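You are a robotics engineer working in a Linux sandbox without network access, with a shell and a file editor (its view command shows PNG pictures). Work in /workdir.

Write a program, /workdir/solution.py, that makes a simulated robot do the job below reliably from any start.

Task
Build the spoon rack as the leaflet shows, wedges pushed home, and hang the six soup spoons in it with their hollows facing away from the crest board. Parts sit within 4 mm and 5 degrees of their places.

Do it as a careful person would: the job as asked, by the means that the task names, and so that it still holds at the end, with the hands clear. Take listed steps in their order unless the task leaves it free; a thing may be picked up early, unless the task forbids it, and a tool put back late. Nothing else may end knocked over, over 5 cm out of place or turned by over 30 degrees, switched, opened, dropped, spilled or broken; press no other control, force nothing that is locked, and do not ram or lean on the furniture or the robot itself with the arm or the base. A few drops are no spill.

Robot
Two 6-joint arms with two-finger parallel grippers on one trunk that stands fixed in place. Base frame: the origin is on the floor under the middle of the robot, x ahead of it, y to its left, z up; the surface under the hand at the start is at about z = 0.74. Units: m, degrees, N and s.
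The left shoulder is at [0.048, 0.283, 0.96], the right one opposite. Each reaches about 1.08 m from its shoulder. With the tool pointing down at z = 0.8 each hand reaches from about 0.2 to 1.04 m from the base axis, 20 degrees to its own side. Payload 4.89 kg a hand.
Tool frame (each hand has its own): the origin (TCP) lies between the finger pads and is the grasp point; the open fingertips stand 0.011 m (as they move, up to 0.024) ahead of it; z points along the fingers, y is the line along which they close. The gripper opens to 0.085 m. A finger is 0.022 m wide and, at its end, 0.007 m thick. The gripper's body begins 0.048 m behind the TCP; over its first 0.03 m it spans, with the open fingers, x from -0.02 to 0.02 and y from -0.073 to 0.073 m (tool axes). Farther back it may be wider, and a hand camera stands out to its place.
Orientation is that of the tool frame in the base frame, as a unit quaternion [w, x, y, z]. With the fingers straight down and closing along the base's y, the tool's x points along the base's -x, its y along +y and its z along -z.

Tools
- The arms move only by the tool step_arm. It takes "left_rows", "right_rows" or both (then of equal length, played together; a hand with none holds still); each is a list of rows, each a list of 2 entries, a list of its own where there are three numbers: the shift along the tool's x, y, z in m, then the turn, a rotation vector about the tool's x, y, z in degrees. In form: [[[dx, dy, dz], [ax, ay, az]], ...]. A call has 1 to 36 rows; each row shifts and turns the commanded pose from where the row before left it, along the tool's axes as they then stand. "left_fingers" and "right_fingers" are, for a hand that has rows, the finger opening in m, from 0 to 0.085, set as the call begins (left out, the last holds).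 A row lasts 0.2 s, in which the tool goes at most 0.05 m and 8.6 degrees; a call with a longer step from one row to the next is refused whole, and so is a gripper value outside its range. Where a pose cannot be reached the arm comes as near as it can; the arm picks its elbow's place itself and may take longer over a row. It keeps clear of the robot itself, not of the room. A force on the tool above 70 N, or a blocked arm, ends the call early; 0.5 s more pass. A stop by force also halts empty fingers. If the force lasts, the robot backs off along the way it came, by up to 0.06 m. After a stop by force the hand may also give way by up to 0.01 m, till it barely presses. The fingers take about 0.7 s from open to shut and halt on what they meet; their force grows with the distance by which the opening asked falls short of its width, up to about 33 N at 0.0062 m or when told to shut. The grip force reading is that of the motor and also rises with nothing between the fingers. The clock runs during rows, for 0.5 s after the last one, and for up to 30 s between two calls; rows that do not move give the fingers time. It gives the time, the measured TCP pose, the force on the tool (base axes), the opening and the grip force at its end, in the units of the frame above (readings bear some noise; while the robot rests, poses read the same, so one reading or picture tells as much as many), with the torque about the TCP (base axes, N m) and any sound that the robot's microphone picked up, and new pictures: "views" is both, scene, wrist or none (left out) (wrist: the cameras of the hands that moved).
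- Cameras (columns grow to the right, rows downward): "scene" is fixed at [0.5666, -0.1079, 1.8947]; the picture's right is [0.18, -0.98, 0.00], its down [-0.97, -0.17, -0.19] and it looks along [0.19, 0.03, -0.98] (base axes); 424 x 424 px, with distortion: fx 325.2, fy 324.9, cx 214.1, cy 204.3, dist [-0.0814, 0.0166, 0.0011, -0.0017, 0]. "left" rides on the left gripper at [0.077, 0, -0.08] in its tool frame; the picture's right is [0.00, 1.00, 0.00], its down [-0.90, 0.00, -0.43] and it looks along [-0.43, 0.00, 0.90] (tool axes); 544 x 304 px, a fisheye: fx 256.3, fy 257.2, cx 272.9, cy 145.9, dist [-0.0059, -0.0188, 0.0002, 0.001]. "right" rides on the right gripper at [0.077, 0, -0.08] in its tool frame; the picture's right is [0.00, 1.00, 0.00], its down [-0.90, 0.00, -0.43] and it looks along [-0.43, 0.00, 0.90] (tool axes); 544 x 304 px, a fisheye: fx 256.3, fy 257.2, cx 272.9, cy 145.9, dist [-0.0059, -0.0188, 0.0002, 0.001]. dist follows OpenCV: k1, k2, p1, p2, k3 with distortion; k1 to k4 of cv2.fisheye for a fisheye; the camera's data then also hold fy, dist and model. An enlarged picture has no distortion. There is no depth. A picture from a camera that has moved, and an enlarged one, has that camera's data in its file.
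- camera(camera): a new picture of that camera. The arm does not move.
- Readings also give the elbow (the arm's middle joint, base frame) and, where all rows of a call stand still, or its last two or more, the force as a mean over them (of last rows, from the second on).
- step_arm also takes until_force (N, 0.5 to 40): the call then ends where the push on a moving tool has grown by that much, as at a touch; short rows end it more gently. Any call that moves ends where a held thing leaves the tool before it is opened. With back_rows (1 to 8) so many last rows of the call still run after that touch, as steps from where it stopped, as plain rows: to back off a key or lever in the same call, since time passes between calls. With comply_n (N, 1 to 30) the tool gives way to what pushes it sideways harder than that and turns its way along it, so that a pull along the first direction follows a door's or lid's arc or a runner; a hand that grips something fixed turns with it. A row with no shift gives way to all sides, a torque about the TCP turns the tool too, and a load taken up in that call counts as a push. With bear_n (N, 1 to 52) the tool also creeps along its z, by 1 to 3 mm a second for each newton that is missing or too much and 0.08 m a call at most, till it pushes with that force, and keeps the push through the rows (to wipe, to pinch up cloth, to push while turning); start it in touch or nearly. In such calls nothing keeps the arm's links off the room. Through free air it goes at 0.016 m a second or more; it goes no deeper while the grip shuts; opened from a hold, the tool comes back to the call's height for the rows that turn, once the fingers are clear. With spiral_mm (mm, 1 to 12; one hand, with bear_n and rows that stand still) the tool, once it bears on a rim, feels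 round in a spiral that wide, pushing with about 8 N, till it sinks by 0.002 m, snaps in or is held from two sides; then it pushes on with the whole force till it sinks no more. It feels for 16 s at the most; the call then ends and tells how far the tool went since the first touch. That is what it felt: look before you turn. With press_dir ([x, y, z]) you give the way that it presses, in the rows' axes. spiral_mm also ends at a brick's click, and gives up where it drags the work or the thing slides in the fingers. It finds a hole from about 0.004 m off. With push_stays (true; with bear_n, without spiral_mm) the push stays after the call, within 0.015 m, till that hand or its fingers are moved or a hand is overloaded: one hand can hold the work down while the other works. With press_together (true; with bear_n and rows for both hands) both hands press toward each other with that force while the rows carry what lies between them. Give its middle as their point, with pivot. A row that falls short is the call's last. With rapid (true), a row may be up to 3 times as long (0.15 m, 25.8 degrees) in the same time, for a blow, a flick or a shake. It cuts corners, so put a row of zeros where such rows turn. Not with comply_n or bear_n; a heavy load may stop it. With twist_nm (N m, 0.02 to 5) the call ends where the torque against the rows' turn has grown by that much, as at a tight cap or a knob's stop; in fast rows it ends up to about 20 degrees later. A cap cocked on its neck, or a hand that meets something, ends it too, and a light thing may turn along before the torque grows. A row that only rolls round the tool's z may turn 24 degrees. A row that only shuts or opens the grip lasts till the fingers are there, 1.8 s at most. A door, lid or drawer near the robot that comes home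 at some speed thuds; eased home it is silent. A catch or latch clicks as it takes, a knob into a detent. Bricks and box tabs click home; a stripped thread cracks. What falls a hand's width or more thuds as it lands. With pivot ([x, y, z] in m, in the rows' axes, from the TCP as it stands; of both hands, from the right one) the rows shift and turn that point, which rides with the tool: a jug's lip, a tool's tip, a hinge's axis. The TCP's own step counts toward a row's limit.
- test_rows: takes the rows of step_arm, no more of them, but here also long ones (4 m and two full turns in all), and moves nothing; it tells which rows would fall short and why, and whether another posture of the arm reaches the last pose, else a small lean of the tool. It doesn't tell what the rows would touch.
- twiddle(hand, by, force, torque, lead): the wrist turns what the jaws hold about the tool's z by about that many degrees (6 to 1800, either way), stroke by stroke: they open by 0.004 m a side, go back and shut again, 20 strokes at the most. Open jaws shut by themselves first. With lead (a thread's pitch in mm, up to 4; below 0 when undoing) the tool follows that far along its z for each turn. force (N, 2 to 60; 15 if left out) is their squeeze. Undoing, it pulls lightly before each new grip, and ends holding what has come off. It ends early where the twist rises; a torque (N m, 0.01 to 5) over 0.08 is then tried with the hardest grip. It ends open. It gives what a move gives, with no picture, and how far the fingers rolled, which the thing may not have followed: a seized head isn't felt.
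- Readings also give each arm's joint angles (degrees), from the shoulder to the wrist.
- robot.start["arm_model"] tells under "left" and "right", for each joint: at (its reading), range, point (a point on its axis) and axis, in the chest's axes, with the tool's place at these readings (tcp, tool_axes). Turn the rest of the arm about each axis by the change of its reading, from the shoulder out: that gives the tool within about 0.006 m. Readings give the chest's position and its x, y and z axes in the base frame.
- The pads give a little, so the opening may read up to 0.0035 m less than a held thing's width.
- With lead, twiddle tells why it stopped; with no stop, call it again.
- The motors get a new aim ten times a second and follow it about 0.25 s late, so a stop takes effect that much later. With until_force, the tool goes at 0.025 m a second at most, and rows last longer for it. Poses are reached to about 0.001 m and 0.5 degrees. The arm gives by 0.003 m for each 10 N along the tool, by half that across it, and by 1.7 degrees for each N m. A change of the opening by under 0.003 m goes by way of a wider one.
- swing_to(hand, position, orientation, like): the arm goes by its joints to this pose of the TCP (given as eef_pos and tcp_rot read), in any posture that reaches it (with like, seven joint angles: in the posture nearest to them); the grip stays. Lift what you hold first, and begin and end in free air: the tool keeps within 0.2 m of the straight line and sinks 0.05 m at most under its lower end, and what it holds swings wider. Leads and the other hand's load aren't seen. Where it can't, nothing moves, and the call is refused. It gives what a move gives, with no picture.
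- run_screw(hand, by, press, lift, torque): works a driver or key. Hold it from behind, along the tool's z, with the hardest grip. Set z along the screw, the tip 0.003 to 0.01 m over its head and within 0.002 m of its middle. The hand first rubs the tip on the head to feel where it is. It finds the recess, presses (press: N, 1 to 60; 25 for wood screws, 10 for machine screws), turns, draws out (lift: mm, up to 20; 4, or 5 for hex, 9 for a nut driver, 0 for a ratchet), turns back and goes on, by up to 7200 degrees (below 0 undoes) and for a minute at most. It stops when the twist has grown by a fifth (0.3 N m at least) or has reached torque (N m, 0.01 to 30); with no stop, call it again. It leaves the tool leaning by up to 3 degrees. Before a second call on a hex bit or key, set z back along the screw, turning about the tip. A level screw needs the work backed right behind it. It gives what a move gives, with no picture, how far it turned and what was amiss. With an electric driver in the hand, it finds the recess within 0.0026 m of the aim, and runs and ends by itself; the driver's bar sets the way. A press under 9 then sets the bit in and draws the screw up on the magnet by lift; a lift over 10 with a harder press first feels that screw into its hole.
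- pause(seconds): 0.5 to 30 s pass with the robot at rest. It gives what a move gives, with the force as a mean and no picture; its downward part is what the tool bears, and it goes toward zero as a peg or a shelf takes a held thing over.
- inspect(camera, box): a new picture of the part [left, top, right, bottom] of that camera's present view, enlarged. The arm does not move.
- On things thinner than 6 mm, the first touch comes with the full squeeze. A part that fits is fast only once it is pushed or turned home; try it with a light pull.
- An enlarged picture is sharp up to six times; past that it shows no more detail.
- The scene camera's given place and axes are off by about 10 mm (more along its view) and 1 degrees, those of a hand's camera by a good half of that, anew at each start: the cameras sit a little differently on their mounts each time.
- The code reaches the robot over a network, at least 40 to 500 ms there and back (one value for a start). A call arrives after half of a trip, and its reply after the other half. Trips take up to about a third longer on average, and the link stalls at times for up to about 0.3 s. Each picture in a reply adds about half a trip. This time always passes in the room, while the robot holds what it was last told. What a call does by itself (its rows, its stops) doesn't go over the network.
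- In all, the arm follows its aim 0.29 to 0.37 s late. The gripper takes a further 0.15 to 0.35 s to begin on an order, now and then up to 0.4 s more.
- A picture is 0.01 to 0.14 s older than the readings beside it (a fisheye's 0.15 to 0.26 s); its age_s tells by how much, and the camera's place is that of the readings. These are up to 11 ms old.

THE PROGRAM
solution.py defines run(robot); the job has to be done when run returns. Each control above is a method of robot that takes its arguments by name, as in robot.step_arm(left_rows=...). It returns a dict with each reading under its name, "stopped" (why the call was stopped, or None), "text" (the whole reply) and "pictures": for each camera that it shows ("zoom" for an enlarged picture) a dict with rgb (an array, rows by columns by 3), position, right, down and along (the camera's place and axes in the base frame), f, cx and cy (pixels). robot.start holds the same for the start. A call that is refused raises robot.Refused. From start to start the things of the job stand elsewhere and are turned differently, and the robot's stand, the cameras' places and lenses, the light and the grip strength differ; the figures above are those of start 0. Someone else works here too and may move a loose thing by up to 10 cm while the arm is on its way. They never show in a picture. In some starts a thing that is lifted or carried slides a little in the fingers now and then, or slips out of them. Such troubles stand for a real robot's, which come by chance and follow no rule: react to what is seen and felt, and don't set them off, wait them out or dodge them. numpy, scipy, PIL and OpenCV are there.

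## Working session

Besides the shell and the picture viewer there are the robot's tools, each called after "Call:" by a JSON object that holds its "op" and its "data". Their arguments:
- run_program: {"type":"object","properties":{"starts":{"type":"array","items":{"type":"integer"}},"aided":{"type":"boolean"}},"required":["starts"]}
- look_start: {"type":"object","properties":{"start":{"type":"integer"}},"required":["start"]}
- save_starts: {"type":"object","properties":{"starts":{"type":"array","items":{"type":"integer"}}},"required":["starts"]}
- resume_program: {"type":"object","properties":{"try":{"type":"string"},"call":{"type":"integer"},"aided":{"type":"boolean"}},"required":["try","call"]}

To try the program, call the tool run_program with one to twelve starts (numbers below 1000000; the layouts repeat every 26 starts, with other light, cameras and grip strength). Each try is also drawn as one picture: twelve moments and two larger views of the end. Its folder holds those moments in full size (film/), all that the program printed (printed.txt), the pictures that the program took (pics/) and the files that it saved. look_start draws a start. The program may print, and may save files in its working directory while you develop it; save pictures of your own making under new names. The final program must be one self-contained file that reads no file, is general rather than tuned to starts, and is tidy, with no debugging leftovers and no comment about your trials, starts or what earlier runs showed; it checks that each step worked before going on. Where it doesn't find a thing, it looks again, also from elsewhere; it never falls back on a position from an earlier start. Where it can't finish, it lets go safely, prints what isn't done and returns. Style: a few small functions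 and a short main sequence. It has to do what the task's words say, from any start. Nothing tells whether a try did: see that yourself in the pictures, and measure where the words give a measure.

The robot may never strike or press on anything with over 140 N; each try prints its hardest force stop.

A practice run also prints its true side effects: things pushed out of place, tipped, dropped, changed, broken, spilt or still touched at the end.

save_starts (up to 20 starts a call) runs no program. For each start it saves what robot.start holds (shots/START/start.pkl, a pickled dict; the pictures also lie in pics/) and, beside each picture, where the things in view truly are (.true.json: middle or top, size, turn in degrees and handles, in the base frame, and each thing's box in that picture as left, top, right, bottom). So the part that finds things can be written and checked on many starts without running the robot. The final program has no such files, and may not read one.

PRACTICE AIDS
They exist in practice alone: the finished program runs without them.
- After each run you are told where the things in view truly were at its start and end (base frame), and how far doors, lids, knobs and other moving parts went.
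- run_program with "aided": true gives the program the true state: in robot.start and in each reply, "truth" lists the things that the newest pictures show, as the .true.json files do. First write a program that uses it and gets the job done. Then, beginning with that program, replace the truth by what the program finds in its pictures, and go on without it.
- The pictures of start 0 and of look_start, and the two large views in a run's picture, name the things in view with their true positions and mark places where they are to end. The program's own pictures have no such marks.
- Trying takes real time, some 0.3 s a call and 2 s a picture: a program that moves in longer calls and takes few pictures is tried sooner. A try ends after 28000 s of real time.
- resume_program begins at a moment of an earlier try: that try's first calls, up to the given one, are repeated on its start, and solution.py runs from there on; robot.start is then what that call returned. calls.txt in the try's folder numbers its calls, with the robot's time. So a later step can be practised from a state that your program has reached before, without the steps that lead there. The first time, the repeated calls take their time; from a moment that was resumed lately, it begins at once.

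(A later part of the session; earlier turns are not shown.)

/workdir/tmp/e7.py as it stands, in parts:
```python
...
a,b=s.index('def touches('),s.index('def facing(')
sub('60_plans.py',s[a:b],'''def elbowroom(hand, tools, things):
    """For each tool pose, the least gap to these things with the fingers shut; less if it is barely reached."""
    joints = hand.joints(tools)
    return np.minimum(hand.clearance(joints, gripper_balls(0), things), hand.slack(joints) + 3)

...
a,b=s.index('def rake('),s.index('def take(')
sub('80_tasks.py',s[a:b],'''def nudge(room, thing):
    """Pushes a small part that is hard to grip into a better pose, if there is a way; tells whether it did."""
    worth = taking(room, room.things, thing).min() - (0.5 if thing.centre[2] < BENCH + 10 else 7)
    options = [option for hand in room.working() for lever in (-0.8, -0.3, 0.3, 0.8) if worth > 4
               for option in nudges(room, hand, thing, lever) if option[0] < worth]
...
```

Call:
{"op": "run_program", "data": {"starts": [166,167,168,169,170,171,172,173,174,175,176,177]}}

```text
start 166: the program ran to its end; ended at 1521 s after 667 calls; force stops 0; side effects: none; picture: runs/030_start166/film.png
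truly, at the start (base frame, m): rack foot middle [0.847, -0.042, 0.751], turned -92.0 degrees; rack side middle [0.893, 0.155, 0.852], turned -86.0 degrees; rack side middle [0.887, 0.235, 0.852], turned -86.0 degrees; rack shelf middle [0.649, 0.012, 0.76], turned -89.0 degrees; wedge middle [0.776, 0.256, 0.746], turned 54.0 degrees; wedge middle [0.888, 0.428, 0.746], turned -130.0 degrees; rack shelf middle [0.722, -0.003, 0.76], turned 93.0 degrees; wedge middle [0.68, 0.211, 0.746], turned -40.0 degrees; wedge middle [0.681, 0.284, 0.746], turned -45.0 degrees; crest board middle [0.879, 0.315, 0.791], turned 4.0 degrees; short cherry soup spoon middle [0.914, -0.227, 0.76], turned 17.0 degrees; short cherry soup spoon middle [0.93, -0.387, 0.76], turned 50.0 degrees; short cherry soup spoon middle [0.932, -0.496, 0.746], turned 180.0 degrees; long ash soup spoon middle [0.709, -0.298, 0.76], turned -5.0 degrees; long ash soup spoon middle [0.686, -0.378, 0.76], turned 179.0 degrees; long ash soup spoon middle [0.703, -0.531, 0.753], turned 133.0 degrees
truly, at the end (base frame, m): rack foot middle [0.846, -0.042, 0.751], turned -92.0 degrees; rack side middle [0.844, -0.142, 0.847], turned -92.0 degrees; rack side middle [0.851, 0.058, 0.847], turned -92.0 degrees; rack shelf middle [0.86, -0.043, 0.906], turned -92.0 degrees; wedge middle [0.863, 0.056, 0.918], turned 87.0 degrees; wedge middle [0.809, 0.058, 0.869], turned 88.0 degrees; rack shelf middle [0.806, -0.041, 0.856], turned 88.0 degrees; wedge middle [0.803, -0.14, 0.868], turned -92.0 degrees; wedge middle [0.856, -0.142, 0.918], turned -92.0 degrees; crest board middle [0.902, -0.045, 0.956], turned -92.0 degrees; short cherry soup spoon middle [0.808, 0.014, 0.861], turned 9.0 degrees;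 short cherry soup spoon middle [0.804, -0.096, 0.86], turned -7.0 degrees; short cherry soup spoon middle [0.806, -0.041, 0.861], turned -2.0 degrees; long ash soup spoon middle [0.856, -0.098, 0.906], turned 57.0 degrees; long ash soup spoon middle [0.86, -0.043, 0.906], turned -11.0 degrees; long ash soup spoon middle [0.86, 0.012, 0.906], turned -6.0 degrees
the wedge is not where it was; looking again
the wedge slipped out of the left hand; looking again
the short cherry spoon had to be pushed clear; looking again
the rack is built and the spoons hang in it

start 167: the program ran to its end; ended at 1521 s after 563 calls; force stops 0; side effects: none; picture: runs/030_start167/film.png
truly, at the start (base frame, m): rack foot middle [0.859, -0.027, 0.751], turned -91.0 degrees; rack side middle [0.759, 0.17, 0.852], turned -102.0 degrees; rack side middle [0.776, 0.248, 0.852], turned -102.0 degrees; rack shelf middle [0.657, -0.026, 0.76], turned -91.0 degrees; wedge middle [0.617, 0.295, 0.746], turned 68.0 degrees; wedge middle [0.681, 0.437, 0.746], turned 3.0 degrees; rack shelf middle [0.732, -0.028, 0.76], turned -91.0 degrees; wedge middle [0.648, 0.222, 0.746], turned -78.0 degrees; wedge middle [0.993, 0.228, 0.746], turned 100.0 degrees; crest board middle [0.791, 0.327, 0.791], turned -12.0 degrees; short cherry soup spoon middle [0.904, -0.26, 0.757], turned 57.0 degrees; short cherry soup spoon middle [0.916, -0.357, 0.76], turned 12.0 degrees; short cherry soup spoon middle [0.955, -0.473, 0.751], turned 103.0 degrees; long ash soup spoon middle [0.708, -0.225, 0.76], turned -13.0 degrees; long ash soup spoon middle [0.703, -0.33, 0.76], turned 155.0 degrees; long ash soup spoon middle [0.734, -0.487, 0.746], turned 13.0 degrees
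truly, at the end (base frame, m): rack foot middle [0.858, -0.027, 0.751], turned -92.0 degrees; rack side middle [0.857, -0.127, 0.847], turned -92.0 degrees; rack side middle [0.863, 0.073, 0.847], turned -92.0 degrees; rack shelf middle [0.872, -0.027, 0.906], turned -91.0 degrees; wedge middle [0.869, -0.126, 0.918], turned -92.0 degrees; wedge middle [0.875, 0.073, 0.918], turned 88.0 degrees; rack shelf middle [0.818, -0.026, 0.856], turned -92.0 degrees; wedge middle [0.815, -0.125, 0.868], turned -92.0 degrees; wedge middle [0.821, 0.073, 0.868], turned 88.0 degrees; crest board middle [0.914, -0.029, 0.956], turned -92.0 degrees; short cherry soup spoon middle [0.817, -0.026, 0.86], turned 6.0 degrees; short cherry soup spoon middle [0.815, -0.081, 0.861], turned 35.0 degrees; short cherry soup spoon middle [0.819, 0.029, 0.86], turned 17.0 degrees; long ash soup spoon middle [0.868, -0.082, 0.906], turned 32.0 degrees; long ash soup spoon middle [0.872, 0.028, 0.907], turned 34.0 degrees; long ash soup spoon middle [0.869, -0.027, 0.906], turned -21.0 degrees
the rack is built and the spoons hang in it

start 168: the program ran to its end; ended at 1625 s after 609 calls; force stops 0; side effects: none; picture: runs/030_start168/film.png
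truly, at the start (base frame, m): rack foot middle [0.849, 0.008, 0.751], turned -98.0 degrees; rack side middle [0.899, 0.202, 0.852], turned -97.0 degrees; rack side middle [0.909, 0.282, 0.852], turned -97.0 degrees; rack shelf middle [0.63, -0.043, 0.76], turned -90.0 degrees; wedge middle [0.775, 0.188, 0.746], turned -113.0 degrees; wedge middle [0.763, 0.307, 0.746], turned 174.0 degrees; rack shelf middle [0.705, -0.043, 0.76], turned -90.0 degrees; wedge middle [0.681, 0.346, 0.746], turned -121.0 degrees; wedge middle [0.765, 0.454, 0.746], turned 86.0 degrees; crest board middle [0.916, 0.362, 0.791], turned -7.0 degrees; short cherry soup spoon middle [0.878, -0.229, 0.76], turned 10.0 degrees; short cherry soup spoon middle [0.891, -0.306, 0.76], turned 10.0 degrees; short cherry soup spoon middle [0.94, -0.442, 0.755], turned 75.0 degrees; long ash soup spoon middle [0.722, -0.515, 0.746], turned 18.0 degrees; long ash soup spoon middle [0.675, -0.292, 0.759], turned -56.0 degrees; long ash soup spoon middle [0.718, -0.416, 0.76], turned 2.0 degrees
truly, at the end (base frame, m): rack foot middle [0.825, 0.029, 0.751], turned -83.0 degrees; rack side middle [0.84, -0.07, 0.847], turned -83.0 degrees; rack side middle [0.814, 0.129, 0.847], turned -83.0 degrees; rack shelf middle [0.838, 0.031, 0.906], turned -83.0 degrees; wedge middle [0.826, 0.129, 0.918], turned 98.0 degrees; wedge middle [0.773, 0.123, 0.869], turned 97.0 degrees; rack shelf middle [0.785, 0.024, 0.856], turned -83.0 degrees; wedge middle [0.798, -0.074, 0.868], turned -83.0 degrees; wedge middle [0.852, -0.067, 0.918], turned -83.0 degrees; crest board middle [0.88, 0.037, 0.956], turned -83.0 degrees; short cherry soup spoon middle [0.784, 0.024, 0.86], turned -4.0 degrees; short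 cherry soup spoon middle [0.792, -0.031, 0.86], turned 2.0 degrees; short cherry soup spoon middle [0.778, 0.078, 0.86], turned 9.0 degrees; long ash soup spoon middle [0.838, 0.031, 0.906], turned 152.0 degrees; long ash soup spoon middle [0.845, -0.024, 0.906], turned -119.0 degrees; long ash soup spoon middle [0.83, 0.085, 0.906], turned 65.0 degrees
the wedge is not where it was; looking again
the rack is built and the spoons hang in it

start 169: the program ran to its end; ended at 1408 s after 582 calls; force stops 0; side effects: none; picture: runs/030_start169/film.png
truly, at the start (base frame, m): rack foot middle [0.664, -0.565, 0.751], turned -134.0 degrees; rack side middle [0.799, -0.372, 0.852], turned -132.0 degrees; rack side middle [0.852, -0.312, 0.852], turned -132.0 degrees; rack shelf middle [0.535, -0.381, 0.76], turned 48.0 degrees; wedge middle [0.778, -0.467, 0.746], turned -46.0 degrees; wedge middle [0.947, -0.58, 0.746], turned -21.0 degrees; rack shelf middle [0.54, -0.473, 0.76], turned -136.0 degrees; wedge middle [0.974, -0.184, 0.746], turned 98.0 degrees; wedge middle [0.697, -0.329, 0.746], turned -134.0 degrees; crest board middle [0.904, -0.251, 0.791], turned -42.0 degrees; short cherry soup spoon middle [0.538, -0.749, 0.75], turned 41.0 degrees; short cherry soup spoon middle [0.423, -0.824, 0.76], turned -49.0 degrees; short cherry soup spoon middle [0.328, -0.876, 0.755], turned 39.0 degrees; long ash soup spoon middle [0.407, -0.605, 0.76], turned -43.0 degrees; long ash soup spoon middle [0.354, -0.662, 0.76], turned -43.0 degrees; long ash soup spoon middle [0.272, -0.732, 0.758], turned 156.0 degrees
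truly, at the end (base frame, m): rack foot middle [0.659, -0.571, 0.751], turned -134.0 degrees; rack side middle [0.591, -0.644, 0.847], turned -134.0 degrees; rack side middle [0.73, -0.501, 0.847], turned -134.0 degrees; rack shelf middle [0.669, -0.581, 0.906], turned 46.0 degrees; wedge middle [0.561, -0.615, 0.868], turned -134.0 degrees; wedge middle [0.6, -0.652, 0.918], turned -134.0 degrees; rack shelf middle [0.63, -0.543, 0.856], turned -134.0 degrees; wedge middle [0.738, -0.51, 0.918], turned 46.0 degrees; wedge middle [0.699, -0.472, 0.868], turned 46.0 degrees; crest board middle [0.699, -0.61, 0.956], turned 46.0 degrees; short cherry soup spoon middle [0.669, -0.504, 0.86], turned -32.0 degrees; short cherry soup spoon middle [0.592, -0.583, 0.861], turned -68.0 degrees; short cherry soup spoon middle [0.63, -0.543, 0.861], turned -57.0 degrees; long ash soup spoon middle [0.629, -0.619, 0.906], turned -41.0 degrees; long ash soup spoon middle [0.707, -0.541, 0.906], turned -60.0 degrees; long ash soup spoon middle [0.668, -0.58, 0.906], turned 153.0 degrees
the fingers did not get hold of the long ash spoon; looking again
the rack is built and the spoons hang in it

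start 170: the program ran to its end; ended at 1535 s after 590 calls; force stops 0; side effects: none; picture: runs/030_start170/film.png
truly, at the start (base frame, m): rack foot middle [0.855, -0.112, 0.751], turned -95.0 degrees; rack side middle [0.898, 0.142, 0.852], turned -97.0 degrees; rack side middle [0.907, 0.222, 0.852], turned -97.0 degrees; rack shelf middle [0.643, -0.063, 0.76], turned -97.0 degrees; wedge middle [0.663, 0.135, 0.746], turned 83.0 degrees; wedge middle [0.884, 0.367, 0.746], turned -7.0 degrees; rack shelf middle [0.718, -0.072, 0.76], turned -97.0 degrees; wedge middle [0.756, 0.204, 0.746], turned -44.0 degrees; wedge middle [0.653, 0.389, 0.746], turned -115.0 degrees; crest board middle [0.915, 0.301, 0.791], turned -7.0 degrees; short cherry soup spoon middle [0.776, -0.566, 0.746], turned 156.0 degrees; short cherry soup spoon middle [0.93, -0.412, 0.76], turned -7.0 degrees; short cherry soup spoon middle [0.939, -0.528, 0.751], turned -74.0 degrees; long ash soup spoon middle [0.889, -0.309, 0.76], turned 168.0 degrees; long ash soup spoon middle [0.75, -0.389, 0.76], turned -7.0 degrees; long ash soup spoon middle [0.74, -0.466, 0.76], turned -7.0 degrees
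truly, at the end (base frame, m): rack foot middle [0.853, -0.062, 0.751], turned -83.0 degrees; rack side middle [0.867, -0.161, 0.847], turned -83.0 degrees; rack side middle [0.843, 0.037, 0.847], turned -83.0 degrees; rack shelf middle [0.867, -0.06, 0.906], turned -84.0 degrees; wedge middle [0.855, 0.038, 0.918], turned 97.0 degrees; wedge middle [0.879, -0.159, 0.918], turned -83.0 degrees; rack shelf middle [0.814, -0.067, 0.856], turned -83.0 degrees; wedge middle [0.802, 0.032, 0.868], turned 97.0 degrees; wedge middle [0.825, -0.165, 0.869], turned -83.0 degrees; crest board middle [0.909, -0.056, 0.956], turned -83.0 degrees; short cherry soup spoon middle [0.813, -0.067, 0.861], turned 27.0 degrees; short cherry soup spoon middle [0.82, -0.122, 0.861], turned 25.0 degrees; short cherry soup spoon middle [0.807, -0.012, 0.86], turned 8.0 degrees; long ash soup spoon middle [0.866, -0.061, 0.906], turned 113.0 degrees; long ash soup spoon middle [0.871, -0.115, 0.906], turned -44.0 degrees; long ash soup spoon middle [0.858, -0.006, 0.906], turned 36.0 degrees
the wedge slipped out of the left hand; looking again
the rack is built and the spoons hang in it

start 171: the program ran to its end; ended at 1720 s after 631 calls; force stops 0; side effects: none; picture: runs/030_start171/film.png
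truly, at the start (base frame, m): rack foot middle [0.9, 0.036, 0.751], turned -172.0 degrees; rack side middle [0.852, 0.2, 0.852], turned -91.0 degrees; rack side middle [0.854, 0.28, 0.852], turned -91.0 degrees; rack shelf middle [0.67, 0.137, 0.758], turned 88.0 degrees; wedge middle [0.667, 0.137, 0.746], turned 180.0 degrees; wedge middle [0.741, 0.28, 0.746], turned 126.0 degrees; rack shelf middle [0.72, -0.066, 0.76], turned -93.0 degrees; wedge middle [0.952, 0.416, 0.746], turned 104.0 degrees; wedge middle [0.657, 0.453, 0.746], turned -179.0 degrees; crest board middle [0.854, 0.36, 0.791], turned -1.0 degrees; short cherry soup spoon middle [0.848, -0.144, 0.746], turned 72.0 degrees; short cherry soup spoon middle [0.879, -0.3, 0.755], turned 127.0 degrees; short cherry soup spoon middle [0.915, -0.509, 0.746], turned 24.0 degrees; long ash soup spoon middle [0.69, -0.264, 0.76], turned 5.0 degrees; long ash soup spoon middle [0.697, -0.341, 0.76], turned 5.0 degrees; long ash soup spoon middle [0.772, -0.466, 0.746], turned -116.0 degrees
truly, at the end (base frame, m): rack foot middle [0.844, 0.016, 0.751], turned 97.0 degrees; rack side middle [0.859, -0.083, 0.847], turned -83.0 degrees; rack side middle [0.834, 0.116, 0.847], turned -83.0 degrees; rack shelf middle [0.858, 0.018, 0.906], turned 97.0 degrees; wedge middle [0.871, -0.081, 0.918], turned -83.0 degrees; wedge middle [0.846, 0.116, 0.918], turned 97.0 degrees; rack shelf middle [0.804, 0.011, 0.856], turned -83.0 degrees; wedge middle [0.817, -0.087, 0.868], turned -83.0 degrees; wedge middle [0.792, 0.11, 0.868], turned 97.0 degrees; crest board middle [0.9, 0.023, 0.956], turned -83.0 degrees; short cherry soup spoon middle [0.811, -0.043, 0.861], turned 1.0 degrees; short cherry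 soup spoon middle [0.796, 0.066, 0.86], turned 14.0 degrees; short cherry soup spoon middle [0.804, 0.011, 0.861], turned 9.0 degrees; long ash soup spoon middle [0.862, -0.037, 0.906], turned 6.0 degrees; long ash soup spoon middle [0.849, 0.073, 0.906], turned -163.0 degrees; long ash soup spoon middle [0.857, 0.018, 0.906], turned -169.0 degrees
the short cherry spoon had to be pushed clear; looking again
the rack is built and the spoons hang in it

start 172: the program ran to its end; ended at 1256 s after 527 calls; force stops 0; side effects: none; picture: runs/030_start172/film.png
truly, at the start (base frame, m): rack foot middle [0.596, 0.615, 0.751], turned -34.0 degrees; rack side middle [0.452, 0.763, 0.852], turned -50.0 degrees; rack side middle [0.4, 0.825, 0.852], turned -50.0 degrees; rack shelf middle [0.453, 0.432, 0.76], turned -51.0 degrees; wedge middle [0.291, 0.971, 0.746], turned 101.0 degrees; wedge middle [0.293, 0.613, 0.746], turned -51.0 degrees; rack shelf middle [0.511, 0.486, 0.76], turned -47.0 degrees; wedge middle [0.319, 0.714, 0.746], turned 44.0 degrees; wedge middle [0.124, 0.866, 0.746], turned 21.0 degrees; crest board middle [0.348, 0.885, 0.791], turned 40.0 degrees; short cherry soup spoon middle [0.813, 0.45, 0.76], turned 46.0 degrees; short cherry soup spoon middle [0.87, 0.396, 0.76], turned 46.0 degrees; short cherry soup spoon middle [0.919, 0.309, 0.76], turned -9.0 degrees; long ash soup spoon middle [0.659, 0.358, 0.76], turned 46.0 degrees; long ash soup spoon middle [0.715, 0.303, 0.76], turned 46.0 degrees; long ash soup spoon middle [0.828, 0.162, 0.746], turned -123.0 degrees
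truly, at the end (base frame, m): rack foot middle [0.596, 0.615, 0.751], turned -34.0 degrees; rack side middle [0.68, 0.561, 0.847], turned -34.0 degrees; rack side middle [0.514, 0.672, 0.847], turned -34.0 degrees; rack shelf middle [0.604, 0.626, 0.906], turned -34.0 degrees; wedge middle [0.491, 0.637, 0.868], turned 146.0 degrees; wedge middle [0.686, 0.571, 0.918], turned -33.0 degrees; rack shelf middle [0.573, 0.582, 0.856], turned -34.0 degrees; wedge middle [0.656, 0.527, 0.868], turned -34.0 degrees; wedge middle [0.521, 0.682, 0.918], turned 146.0 degrees; crest board middle [0.627, 0.661, 0.956], turned -34.0 degrees; short cherry soup spoon middle [0.619, 0.551, 0.86], turned 68.0 degrees; short cherry soup spoon middle [0.527, 0.612, 0.861], turned 47.0 degrees; short cherry soup spoon middle [0.573, 0.581, 0.861], turned 65.0 degrees; long ash soup spoon middle [0.65, 0.596, 0.907], turned 90.0 degrees; long ash soup spoon middle [0.558, 0.656, 0.906], turned 67.0 degrees; long ash soup spoon middle [0.603, 0.625, 0.906], turned -158.0 degrees
the long ash spoon has been moved; looking again
the rack is built and the spoons hang in it

start 173: the program ran to its end; ended at 1629 s after 609 calls; force stops 0; side effects: none; picture: runs/030_start173/film.png
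truly, at the start (base frame, m): rack foot middle [0.875, -0.043, 0.751], turned -72.0 degrees; rack side middle [0.912, 0.216, 0.852], turned -111.0 degrees; rack side middle [0.94, 0.291, 0.852], turned -111.0 degrees; rack shelf middle [0.626, -0.036, 0.76], turned -91.0 degrees; wedge middle [0.723, 0.425, 0.746], turned -12.0 degrees; wedge middle [0.744, 0.301, 0.746], turned 59.0 degrees; rack shelf middle [0.701, -0.038, 0.76], turned -91.0 degrees; wedge middle [0.702, 0.147, 0.746], turned 109.0 degrees; wedge middle [0.653, 0.289, 0.746], turned -35.0 degrees; crest board middle [0.968, 0.366, 0.791], turned -21.0 degrees; short cherry soup spoon middle [0.773, -0.486, 0.746], turned -171.0 degrees; short cherry soup spoon middle [0.942, -0.276, 0.76], turned -179.0 degrees; short cherry soup spoon middle [0.901, -0.489, 0.746], turned -78.0 degrees; long ash soup spoon middle [0.687, -0.249, 0.76], turned 5.0 degrees; long ash soup spoon middle [0.693, -0.327, 0.76], turned 5.0 degrees; long ash soup spoon middle [0.7, -0.405, 0.76], turned 5.0 degrees
truly, at the end (base frame, m): rack foot middle [0.837, -0.002, 0.751], turned -80.0 degrees; rack side middle [0.857, -0.1, 0.847], turned -80.0 degrees; rack side middle [0.821, 0.097, 0.847], turned -80.0 degrees; rack shelf middle [0.851, 0.001, 0.906], turned -80.0 degrees; wedge middle [0.833, 0.098, 0.918], turned 101.0 degrees; wedge middle [0.78, 0.088, 0.868], turned 101.0 degrees; rack shelf middle [0.798, -0.009, 0.856], turned -80.0 degrees; wedge middle [0.816, -0.107, 0.868], turned -80.0 degrees; wedge middle [0.869, -0.096, 0.918], turned -80.0 degrees; crest board middle [0.892, 0.009, 0.956], turned -80.0 degrees; short cherry soup spoon middle [0.796, -0.01, 0.861], turned 7.0 degrees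; short cherry soup spoon middle [0.807, -0.064, 0.86], turned 30.0 degrees; short cherry soup spoon middle [0.788, 0.045, 0.861], turned -3.0 degrees; long ash soup spoon middle [0.859, -0.054, 0.906], turned 113.0 degrees; long ash soup spoon middle [0.838, 0.054, 0.906], turned 25.0 degrees; long ash soup spoon middle [0.85, 0.0, 0.906], turned 169.0 degrees
the wedge is not where it was; looking again
the short cherry spoon slipped out of the right hand; looking again
the rack is built and the spoons hang in it

start 174: the program ran to its end; ended at 1646 s after 661 calls; force stops 0; side effects: none; picture: runs/030_start174/film.png
truly, at the start (base frame, m): rack foot middle [0.843, -0.088, 0.751], turned -94.0 degrees; rack side middle [0.836, 0.178, 0.852], turned -92.0 degrees; rack side middle [0.839, 0.258, 0.852], turned -92.0 degrees; rack shelf middle [0.616, 0.001, 0.758], turned 94.0 degrees; wedge middle [0.745, 0.122, 0.746], turned 102.0 degrees; wedge middle [0.726, 0.292, 0.746], turned 132.0 degrees; rack shelf middle [0.698, -0.1, 0.76], turned -88.0 degrees; wedge middle [0.715, 0.195, 0.746], turned 14.0 degrees; wedge middle [1.003, 0.102, 0.746], turned 41.0 degrees; crest board middle [0.84, 0.338, 0.791], turned -2.0 degrees; short cherry soup spoon middle [0.889, -0.264, 0.76], turned 1.0 degrees; short cherry soup spoon middle [0.906, -0.365, 0.76], turned 6.0 degrees; short cherry soup spoon middle [0.914, -0.443, 0.76], turned 6.0 degrees; long ash soup spoon middle [0.702, -0.293, 0.76], turned 2.0 degrees; long ash soup spoon middle [0.704, -0.371, 0.76], turned 2.0 degrees; long ash soup spoon middle [0.82, -0.539, 0.746], turned -12.0 degrees
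truly, at the end (base frame, m): rack foot middle [0.843, -0.088, 0.751], turned -94.0 degrees; rack side middle [0.838, -0.188, 0.847], turned -94.0 degrees; rack side middle [0.852, 0.011, 0.847], turned -94.0 degrees; rack shelf middle [0.857, -0.089, 0.906], turned 86.0 degrees; wedge middle [0.81, 0.013, 0.868], turned 86.0 degrees; wedge middle [0.864, 0.009, 0.918], turned 86.0 degrees; rack shelf middle [0.802, -0.085, 0.856], turned -94.0 degrees; wedge middle [0.796, -0.184, 0.868], turned -94.0 degrees; wedge middle [0.85, -0.188, 0.918], turned -94.0 degrees; crest board middle [0.899, -0.093, 0.956], turned -94.0 degrees; short cherry soup spoon middle [0.798, -0.14, 0.86], turned 20.0 degrees; short cherry soup spoon middle [0.801, -0.085, 0.861], turned 9.0 degrees; short cherry soup spoon middle [0.807, -0.031, 0.86], turned 8.0 degrees; long ash soup spoon middle [0.851, -0.144, 0.906], turned -41.0 degrees; long ash soup spoon middle [0.859, -0.034, 0.906], turned 156.0 degrees; long ash soup spoon middle [0.855, -0.089, 0.906], turned -152.0 degrees
the upper shelf did not go in; looking again
the wedge is not where it was; looking again
the rack is built and the spoons hang in it

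start 175: the program ran to its end; ended at 2055 s after 772 calls; force stops 0; side effects: none; picture: runs/030_start175/film.png
truly, at the start (base frame, m): rack foot middle [0.871, -0.042, 0.751], turned -95.0 degrees; rack side middle [0.837, 0.18, 0.852], turned -90.0 degrees; rack side middle [0.837, 0.26, 0.852], turned -90.0 degrees; rack shelf middle [0.653, -0.055, 0.76], turned -85.0 degrees; wedge middle [0.668, 0.328, 0.746], turned 76.0 degrees; wedge middle [0.716, 0.444, 0.746], turned -80.0 degrees; rack shelf middle [0.728, -0.049, 0.76], turned -85.0 degrees; wedge middle [0.875, 0.433, 0.746], turned 68.0 degrees; wedge middle [0.999, 0.191, 0.746], turned 85.0 degrees; crest board middle [0.835, 0.34, 0.791], turned 0.0 degrees; short cherry soup spoon middle [0.92, -0.266, 0.76], turned 0.0 degrees; short cherry soup spoon middle [0.921, -0.344, 0.76], turned 0.0 degrees; short cherry soup spoon middle [0.905, -0.456, 0.757], turned -162.0 degrees; long ash soup spoon middle [0.712, -0.271, 0.76], turned -2.0 degrees; long ash soup spoon middle [0.699, -0.375, 0.76], turned -167.0 degrees; long ash soup spoon middle [0.671, -0.469, 0.746], turned -12.0 degrees
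truly, at the end (base frame, m): rack foot middle [0.84, -0.002, 0.751], turned -84.0 degrees; rack side middle [0.853, -0.101, 0.847], turned -84.0 degrees; rack side middle [0.832, 0.098, 0.847], turned -84.0 degrees; rack shelf middle [0.855, -0.001, 0.906], turned -84.0 degrees; wedge middle [0.865, -0.099, 0.918], turned -84.0 degrees; wedge middle [0.811, -0.105, 0.868], turned -84.0 degrees; rack shelf middle [0.802, -0.006, 0.856], turned -84.0 degrees; wedge middle [0.79, 0.092, 0.868], turned 96.0 degrees; wedge middle [0.844, 0.098, 0.918], turned 97.0 degrees; crest board middle [0.896, 0.004, 0.956], turned -84.0 degrees; short cherry soup spoon middle [0.796, 0.048, 0.861], turned -8.0 degrees; short cherry soup spoon middle [0.807, -0.061, 0.86], turned 7.0 degrees; short cherry soup spoon middle [0.801, -0.007, 0.861], turned 23.0 degrees; long ash soup spoon middle [0.859, -0.056, 0.906], turned 42.0 degrees; long ash soup spoon middle [0.849, 0.054, 0.907], turned 11.0 degrees; long ash soup spoon middle [0.853, -0.001, 0.906], turned 146.0 degrees
the long ash spoon slipped out of the right hand; looking again
the short cherry spoon slipped out of the right hand; looking again
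the short cherry spoon has been moved; looking again
the short cherry spoon had to be pushed clear; looking again
the short cherry spoon had to be pushed clear; looking again
the rack is built and the spoons hang in it

start 176: the program ran to its end; ended at 1793 s after 672 calls; force stops 0; side effects: none; picture: runs/030_start176/film.png
truly, at the start (base frame, m): rack foot middle [0.908, -0.041, 0.751], turned -89.0 degrees; rack side middle [0.873, 0.154, 0.852], turned -91.0 degrees; rack side middle [0.875, 0.234, 0.852], turned -91.0 degrees; rack shelf middle [0.684, -0.099, 0.76], turned -95.0 degrees; wedge middle [0.749, 0.108, 0.746], turned 37.0 degrees; wedge middle [0.721, 0.173, 0.746], turned 28.0 degrees; rack shelf middle [0.759, -0.106, 0.76], turned -95.0 degrees; wedge middle [0.684, 0.331, 0.746], turned -127.0 degrees; wedge middle [0.777, 0.398, 0.746], turned -177.0 degrees; crest board middle [0.875, 0.314, 0.791], turned -1.0 degrees; short cherry soup spoon middle [0.847, -0.269, 0.746], turned 103.0 degrees; short cherry soup spoon middle [0.921, -0.387, 0.76], turned -1.0 degrees; short cherry soup spoon middle [0.903, -0.499, 0.752], turned 82.0 degrees; long ash soup spoon middle [0.753, -0.485, 0.76], turned 5.0 degrees; long ash soup spoon middle [0.712, -0.354, 0.76], turned 121.0 degrees; long ash soup spoon middle [0.756, -0.565, 0.746], turned -173.0 degrees
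truly, at the end (base frame, m): rack foot middle [0.867, -0.052, 0.751], turned -92.0 degrees; rack side middle [0.865, -0.152, 0.847], turned -92.0 degrees; rack side middle [0.874, 0.048, 0.847], turned -92.0 degrees; rack shelf middle [0.881, -0.052, 0.906], turned -92.0 degrees; wedge middle [0.877, -0.152, 0.918], turned -93.0 degrees; wedge middle [0.823, -0.15, 0.869], turned -92.0 degrees; rack shelf middle [0.827, -0.05, 0.856], turned -92.0 degrees; wedge middle [0.886, 0.047, 0.918], turned 88.0 degrees; wedge middle [0.832, 0.049, 0.869], turned 88.0 degrees; crest board middle [0.923, -0.054, 0.956], turned -92.0 degrees; short cherry soup spoon middle [0.826, -0.05, 0.861], turned 1.0 degrees; short cherry soup spoon middle [0.824, -0.105, 0.861], turned -25.0 degrees; short cherry soup spoon middle [0.829, 0.005, 0.861], turned -2.0 degrees; long ash soup spoon middle [0.882, 0.003, 0.906], turned 127.0 degrees; long ash soup spoon middle [0.877, -0.107, 0.906], turned -34.0 degrees; long ash soup spoon middle [0.88, -0.052, 0.906], turned -108.0 degrees
the short cherry spoon slipped out of the right hand; looking again
the rack is not where it was; looking again
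the long ash spoon slipped out of the right hand; looking again
the rack is built and the spoons hang in it

start 177: the program ran to its end; ended at 1561 s after 600 calls; force stops 0; side effects: none; picture: runs/030_start177/film.png
truly, at the start (base frame, m): rack foot middle [0.869, -0.016, 0.751], turned -88.0 degrees; rack side middle [0.956, 0.191, 0.852], turned -63.0 degrees; rack side middle [0.92, 0.263, 0.852], turned -63.0 degrees; rack shelf middle [0.643, 0.025, 0.76], turned -96.0 degrees; wedge middle [0.764, 0.225, 0.746], turned 148.0 degrees; wedge middle [0.637, 0.264, 0.746], turned -71.0 degrees; rack shelf middle [0.736, -0.026, 0.76], turned -90.0 degrees; wedge middle [0.725, 0.409, 0.746], turned -1.0 degrees; wedge middle [0.738, 0.155, 0.746], turned 124.0 degrees; crest board middle [0.882, 0.333, 0.791], turned 27.0 degrees; short cherry soup spoon middle [0.884, -0.208, 0.746], turned -168.0 degrees; short cherry soup spoon middle [0.892, -0.349, 0.76], turned 3.0 degrees; short cherry soup spoon middle [0.915, -0.474, 0.754], turned -104.0 degrees; long ash soup spoon middle [0.722, -0.294, 0.76], turned -4.0 degrees; long ash soup spoon middle [0.716, -0.372, 0.76], turned -4.0 degrees; long ash soup spoon middle [0.726, -0.468, 0.76], turned 14.0 degrees
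truly, at the end (base frame, m): rack foot middle [0.869, -0.016, 0.751], turned -88.0 degrees; rack side middle [0.874, -0.116, 0.847], turned -88.0 degrees; rack side middle [0.868, 0.084, 0.847], turned -88.0 degrees; rack shelf middle [0.883, -0.016, 0.906], turned -88.0 degrees; wedge middle [0.88, 0.083, 0.918], turned 92.0 degrees; wedge middle [0.832, -0.116, 0.869], turned -88.0 degrees; rack shelf middle [0.829, -0.018, 0.856], turned -88.0 degrees; wedge middle [0.886, -0.115, 0.918], turned -89.0 degrees; wedge middle [0.826, 0.082, 0.868], turned 92.0 degrees; crest board middle [0.925, -0.014, 0.956], turned -88.0 degrees; short cherry soup spoon middle [0.829, -0.017, 0.861], turned 10.0 degrees; short cherry soup spoon middle [0.829, -0.072, 0.86], turned -4.0 degrees; short cherry soup spoon middle [0.826, 0.037, 0.86], turned 10.0 degrees; long ash soup spoon middle [0.883, -0.071, 0.906], turned -179.0 degrees; long ash soup spoon middle [0.879, 0.039, 0.906], turned 59.0 degrees; long ash soup spoon middle [0.882, -0.016, 0.906], turned -172.0 degrees
the wedge is not where it was; looking again
the short cherry spoon slipped out of the right hand; looking again
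the rack is built and the spoons hang in it
```

```bash
cd /workdir; ls runs/030_start166 runs/030_start166/film | head -60; for s in 154 155 156 160 161 162 164 165; do grep "TRUE rack: sp" runs/029_start$s/log.txt | tail -4 | sed -n '1p;4p'; done
```

```text
runs/030_start166:
calls.txt
film
film.png
pics
printed.txt
solution.py

runs/030_start166/film:
00_0s.png
01_45s.png
02_86s.png
03_157s.png
04_238s.png
05_334s.png
06_526s.png
07_729s.png
08_953s.png
09_1113s.png
10_1309s.png
11_1521s.png
  TRUE rack: sp[ 54.6  11.9 144. ] y-121 t91 sp[ -0.4  11.  144. ] y8 t90 sp[-55.5  12.1 145. ] y66 t80
  TRUE rack: sp[-54.6 -40.9  98. ] y96 t81 sp[ 55.5 -41.1  98. ] y95 t86 sp[  0.4 -41.   99. ] y84 t80
  TRUE rack: sp[-54.8  12.  144. ] y-38 t91 sp[ 55.2  12.  144. ] y81 t88 sp[  0.2  14.  144. ] y164 t90
  TRUE rack: sp[  0.3 -41.   99. ] y103 t80 sp[ 55.3 -40.   99. ] y72 t80 sp[-54.7 -40.1  99. ] y96 t75
  TRUE rack: sp[ 55.3  12.2 144. ] y-44 t90 sp[-54.1  12.8 144. ] y-105 t91 sp[  0.2  14.  144. ] y124 t89
  TRUE rack: sp[-54.7 -40.4  98. ] y103 t82 sp[ 54.6 -41.9  98. ] y88 t87 sp[  0.3 -42.2  99. ] y93 t82
  TRUE rack: sp[ 55.7  10.9 144. ] y68 t89 sp[-54.5  13.1 144. ] y-16 t90 sp[  0.5  14.  144. ] y87 t88
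  TRUE rack: sp[ 55.5 -41.1  98. ] y101 t86 sp[-54.6 -40.9  98. ] y97 t85 sp[  0.4 -41.   99. ] y94 t78
  TRUE rack: sp[ 54.8  12.  144. ] y76 t88 sp[-55.2  13.  144. ] y117 t89 sp[ -0.3  15.  144. ] y99 t86
  TRUE rack: sp[ 54.7 -40.1  98. ] y80 t85 sp[ -0.3 -40.   98. ] y95 t80 sp[-55.3 -40.   99. ] y97 t74
  TRUE rack: sp[ 55.5  14.1 144. ] y-148 t90 sp[ -0.5  14.  144. ] y13 t89 sp[-54.5  13.9 144. ] y104 t85
  TRUE rack: sp[ 55.7 -39.   98. ] y101 t82 sp[-54.4 -39.1  98. ] y103 t79 sp[ -0.3 -38.   99. ] y88 t75
  TRUE rack: sp[ 55.  11. 144.] y127 t89 sp[-55.  12. 144.] y113 t89 sp[  0.  14. 144.] y62 t87
  TRUE rack: sp[ 55. -40.  99.] y87 t81 sp[ -0. -41.  98.] y89 t80 sp[-55. -40.  98.] y98 t83
  TRUE rack: sp[ 55.6  15.1 144. ] y-168 t90 sp[-54.6  11.9 144. ] y-152 t90 sp[  0.5  14.  144. ] y90 t84
  TRUE rack: sp[ 55.7 -39.   99. ] y89 t74 sp[  0.6 -40.   99. ] y93 t76 sp[-54.4 -40.1  99. ] y91 t74
```

View /workdir/runs/030_start166/film.png

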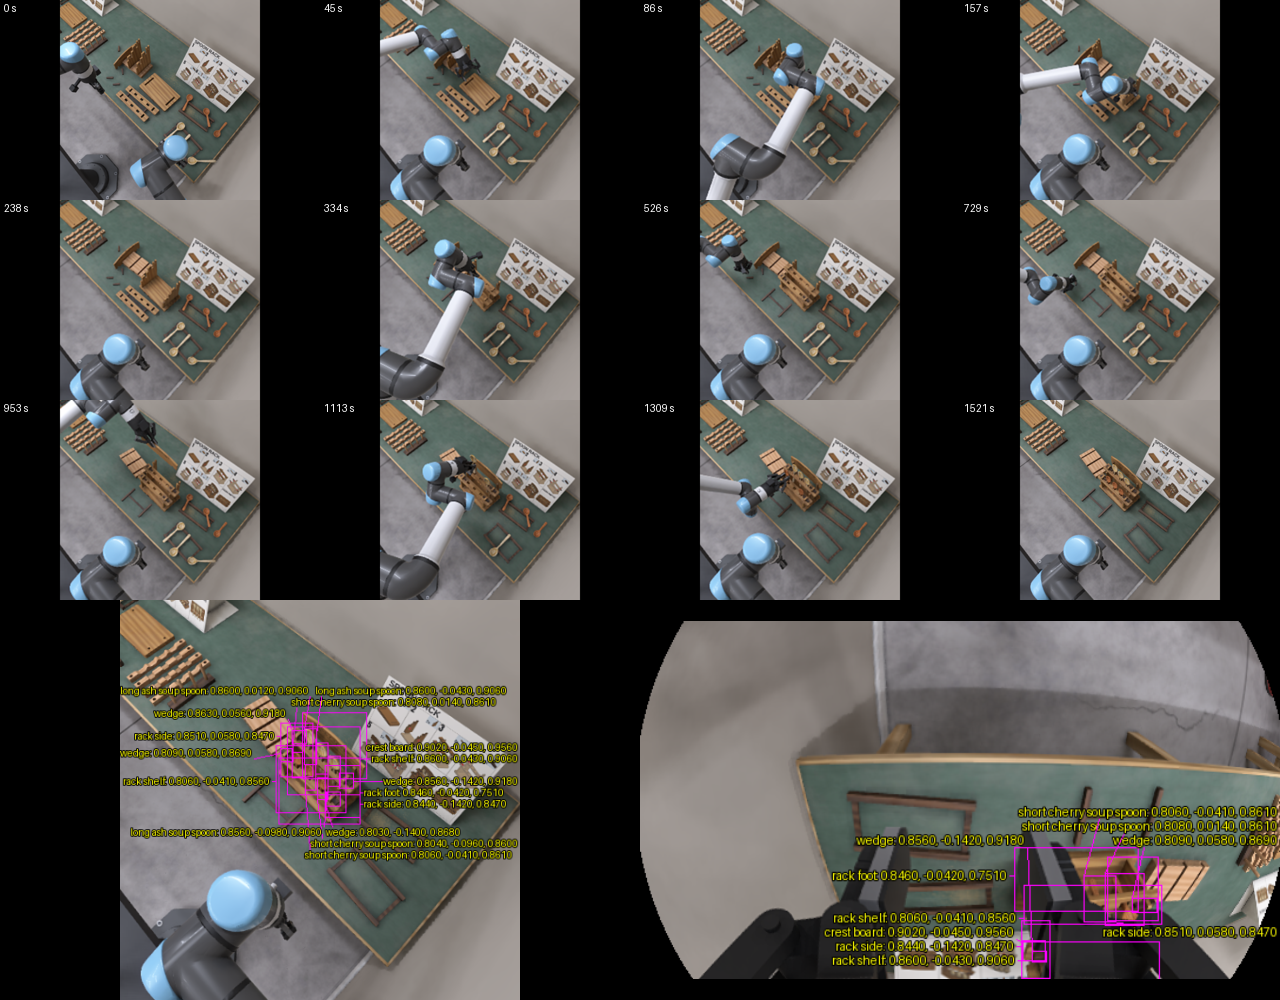

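```bash
cd /workdir && ls runs/030_start166/pics | tail -8; cat > tmp/x1.py <<'E'
import sys,glob,cv2,numpy as np
run=sys.argv[1]; k=int(sys.argv[2]); ims=[]
for d in sorted(glob.glob(f'runs/{run}_start*')):
    f=sorted(glob.glob(d+'/pics/*.png'))[-k]; im=cv2.imread(f)[:, 72:472]
    cv2.putText(im,d.split('start')[1],(4,20),0,.7,(0,255,255),2); ims.append(im)
while len(ims)%4: ims.append(ims[0]*0)
cv2.imwrite('tmp/a.png',np.vstack([np.hstack(ims[i:i+4]) for i in range(0,len(ims),4)]))
E
python tmp/x1.py 030 1
```

```text
716_right.json
716_right.png
718_right.json
718_right.png
720_right.json
720_right.png
722_right.json
722_right.png
```

View /workdir/tmp/a.png

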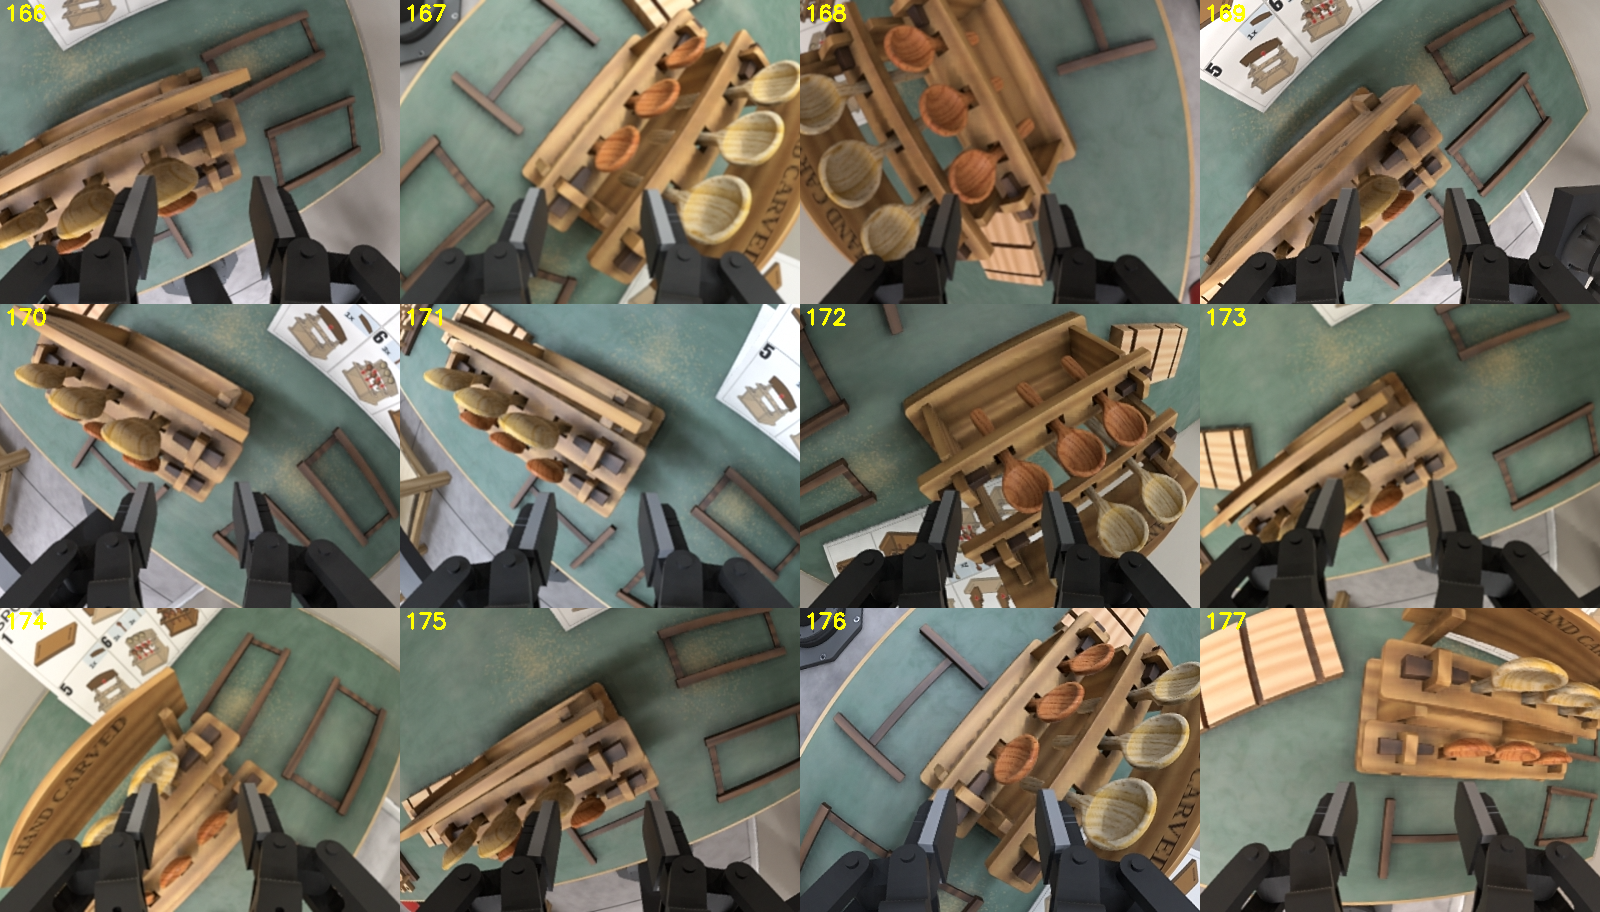

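```bash
cd /workdir && tail -3 runs/030_start166/calls.txt; cat runs/030_start166/pics/722_right.json; cat > tmp/x2.py <<'E'
import sys,glob,cv2,json,numpy as np
# true end positions of run 030: foot(x,y,yaw), then the other parts (x,y,z,yaw)
T={166:"846 -42 -92|844 -142 847 -92;851 58 847 -92;860 -43 906 -92;863 56 918 87;809 58 869 88;806 -41 856 88;803 -140 868 -92;856 -142 918 -92;902 -45 956 -92",
167:"858 -27 -92|857 -127 847 -92;863 73 847 -92;872 -27 906 -91;869 -126 918 -92;875 73 918 88;818 -26 856 -92;815 -125 868 -92;821 73 868 88;914 -29 956 -92",
168:"825 29 -83|840 -70 847 -83;814 129 847 -83;838 31 906 -83;826 129 918 98;773 123 869 97;785 24 856 -83;798 -74 868 -83;852 -67 918 -83;880 37 956 -83",
169:"659 -571 -134|591 -644 847 -134;730 -501 847 -134;669 -581 906 46;561 -615 868 -134;600 -652 918 -134;630 -543 856 -134;738 -510 918 46;699 -472 868 46;699 -610 956 46",
170:"853 -62 -83|867 -161 847 -83;843 37 847 -83;867 -60 906 -84;855 38 918 97;879 -159 918 -83;814 -67 856 -83;802 32 868 97;825 -165 869 -83;909 -56 956 -83",
171:"844 16 -83|859 -83 847 -83;834 116 847 -83;858 18 906 97;871 -81 918 -83;846 116 918 97;804 11 856 -83;817 -87 868 -83;792 110 868 97;900 23 956 -83",
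172:"596 615 -34|680 561 847 -34;514 672 847 -34;604 626 906 -34;491 637 868 146;686 571 918 -33;573 582 856 -34;656 527 868 -34;521 682 918 146;627 661 956 -34",
173:"837 -2 -80|857 -100 847 -80;821 97 847 -80;851 1 906 -80;833 98 918 101;780 88 868 101;798 -9 856 -80;816 -107 868 -80;869 -96 918 -80;892 9 956 -80",
174:"843 -88 -94|838 -188 847 -94;852 11 847 -94;857 -89 906 86;810 13 868 86;864 9 918 86;802 -85 856 -94;796 -184 868 -94;850 -188 918 -94;899 -93 956 -94",
175:"840 -2 -84|853 -101 847 -84;832 98 847 -84;855 -1 906 -84;865 -99 918 -84;811 -105 868 -84;802 -6 856 -84;790 92 868 96;844 98 918 97;896 4 956 -84",
176:"867 -52 -92|865 -152 847 -92;874 48 847 -92;881 -52 906 -92;877 -152 918 -93;823 -150 869 -92;827 -50 856 -92;886 47 918 88;832 49 869 88;923 -54 956 -92",
177:"869 -16 -88|874 -116 847 -88;868 84 847 -88;883 -16 906 -88;880 83 918 92;832 -116 869 -88;829 -18 856 -88;886 -115 918 -89;826 82 868 92;925 -14 956 -88"}
P=np.array([(100,2,847),(-100,2,847),(0,-40,856),(0,14,906),(100,-40,868),(-100,-40,868),(100,14,918),(-100,14,918),(0,56,956)])
ims=[]
for s,t in T.items():
    f=np.array(t.split('|')[0].split(),float); q=np.array([r.split() for r in t.split('|')[1].split(';')],float)
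    a=np.radians(f[2]); R=np.array([[np.cos(a),-np.sin(a),0],[np.sin(a),np.cos(a),0],[0,0,1]]); o=np.r_[f[:2],0]
    L=(q[:,:3]-o)@R; d=np.linalg.norm(L[:,None]-P,axis=2).min(0)
    print(s,d.round(1),'max turn',abs((q[:,3]-f[2]+90)%180-90).max())
    best=None
    for j in sorted(glob.glob(f'runs/030_start{s}/pics/*.json'))[-int(sys.argv[1]):]:
        c=json.load(open(j)); e=np.array(c['position'])*1000; m=o+R@(0,-15,920); v=(e-m)@R; v/=np.linalg.norm(v)
        if best is None or v[1]<best[0]: best=(v[1],j)
    im=cv2.imread(best[1][:-4]+'png')[:,72:472].copy(); n=sorted(glob.glob(f'runs/030_start{s}/pics/*.json'))[::-1].index(best[1])
    cv2.putText(im,f'{s} -{n}',(4,20),0,.7,(0,255,255),2); ims.append(im)
cv2.imwrite('tmp/a.png',np.vstack([np.hstack(ims[i:i+4]) for i in range(0,len(ims),4)]))
E
python tmp/x2.py 7
```

```text
665 1513.3 s step_arm
666 1520.3 s step_arm
667 1521.2 s step_arm
{"position": [0.9192, -0.1039, 1.1335], "right": [-0.3745, -0.8925, 0.2513], "down": [-0.8867, 0.424, 0.1842], "along": [-0.271, -0.1539, -0.9502], "f": 256.3, "cx": 272.9, "cy": 145.9, "fy": 257.2, "dist": [-0.0059, -0.0188, 0.0002, 0.001], "model": "fisheye", "age_s": 0.167}166 [0.5 0.5 0.4 0.5 0.7 1.7 0.7 1.5 1. ] max turn 1.0
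167 [0.5 0.5 0.4 0.5 0.7 1.4 1.5 0.7 0.1] max turn 1.0
168 [0.8 0.9 0.3 0.9 1.2 1.1 1.8 1.2 1.3] max turn 1.0
169 [0.3 0.6 0.3 0.3 0.3 1.  0.8 1.3 0.3] max turn 0.0
170 [0.2 0.5 0.7 0.3 1.6 1.  0.6 1.  0.9] max turn 1.0
171 [0.8 0.5 0.3 0.3 1.2 0.4 1.1 1.  0.5] max turn 0.0
172 [0.3 0.6 0.7 0.6 1.2 0.8 0.8 0.5 0.5] max turn 1.0
173 [0.7 0.6 0.4 0.6 1.1 1.6 2.2 1.  1.3] max turn 1.0
174 [0.1 0.6 1.1 0.  1.  1.5 0.7 1.8 1.1] max turn 0.0
175 [0.6 0.6 1.8 1.2 0.7 1.3 1.2 1.1 0.3] max turn 1.0
176 [0.5 1.5 0.6 0.5 1.3 1.8 0.7 1.6 0.1] max turn 1.0
177 [0.5 0.5 0.6 0.5 1.7 0.7 0.7 1.5 0.1] max turn 1.0
```

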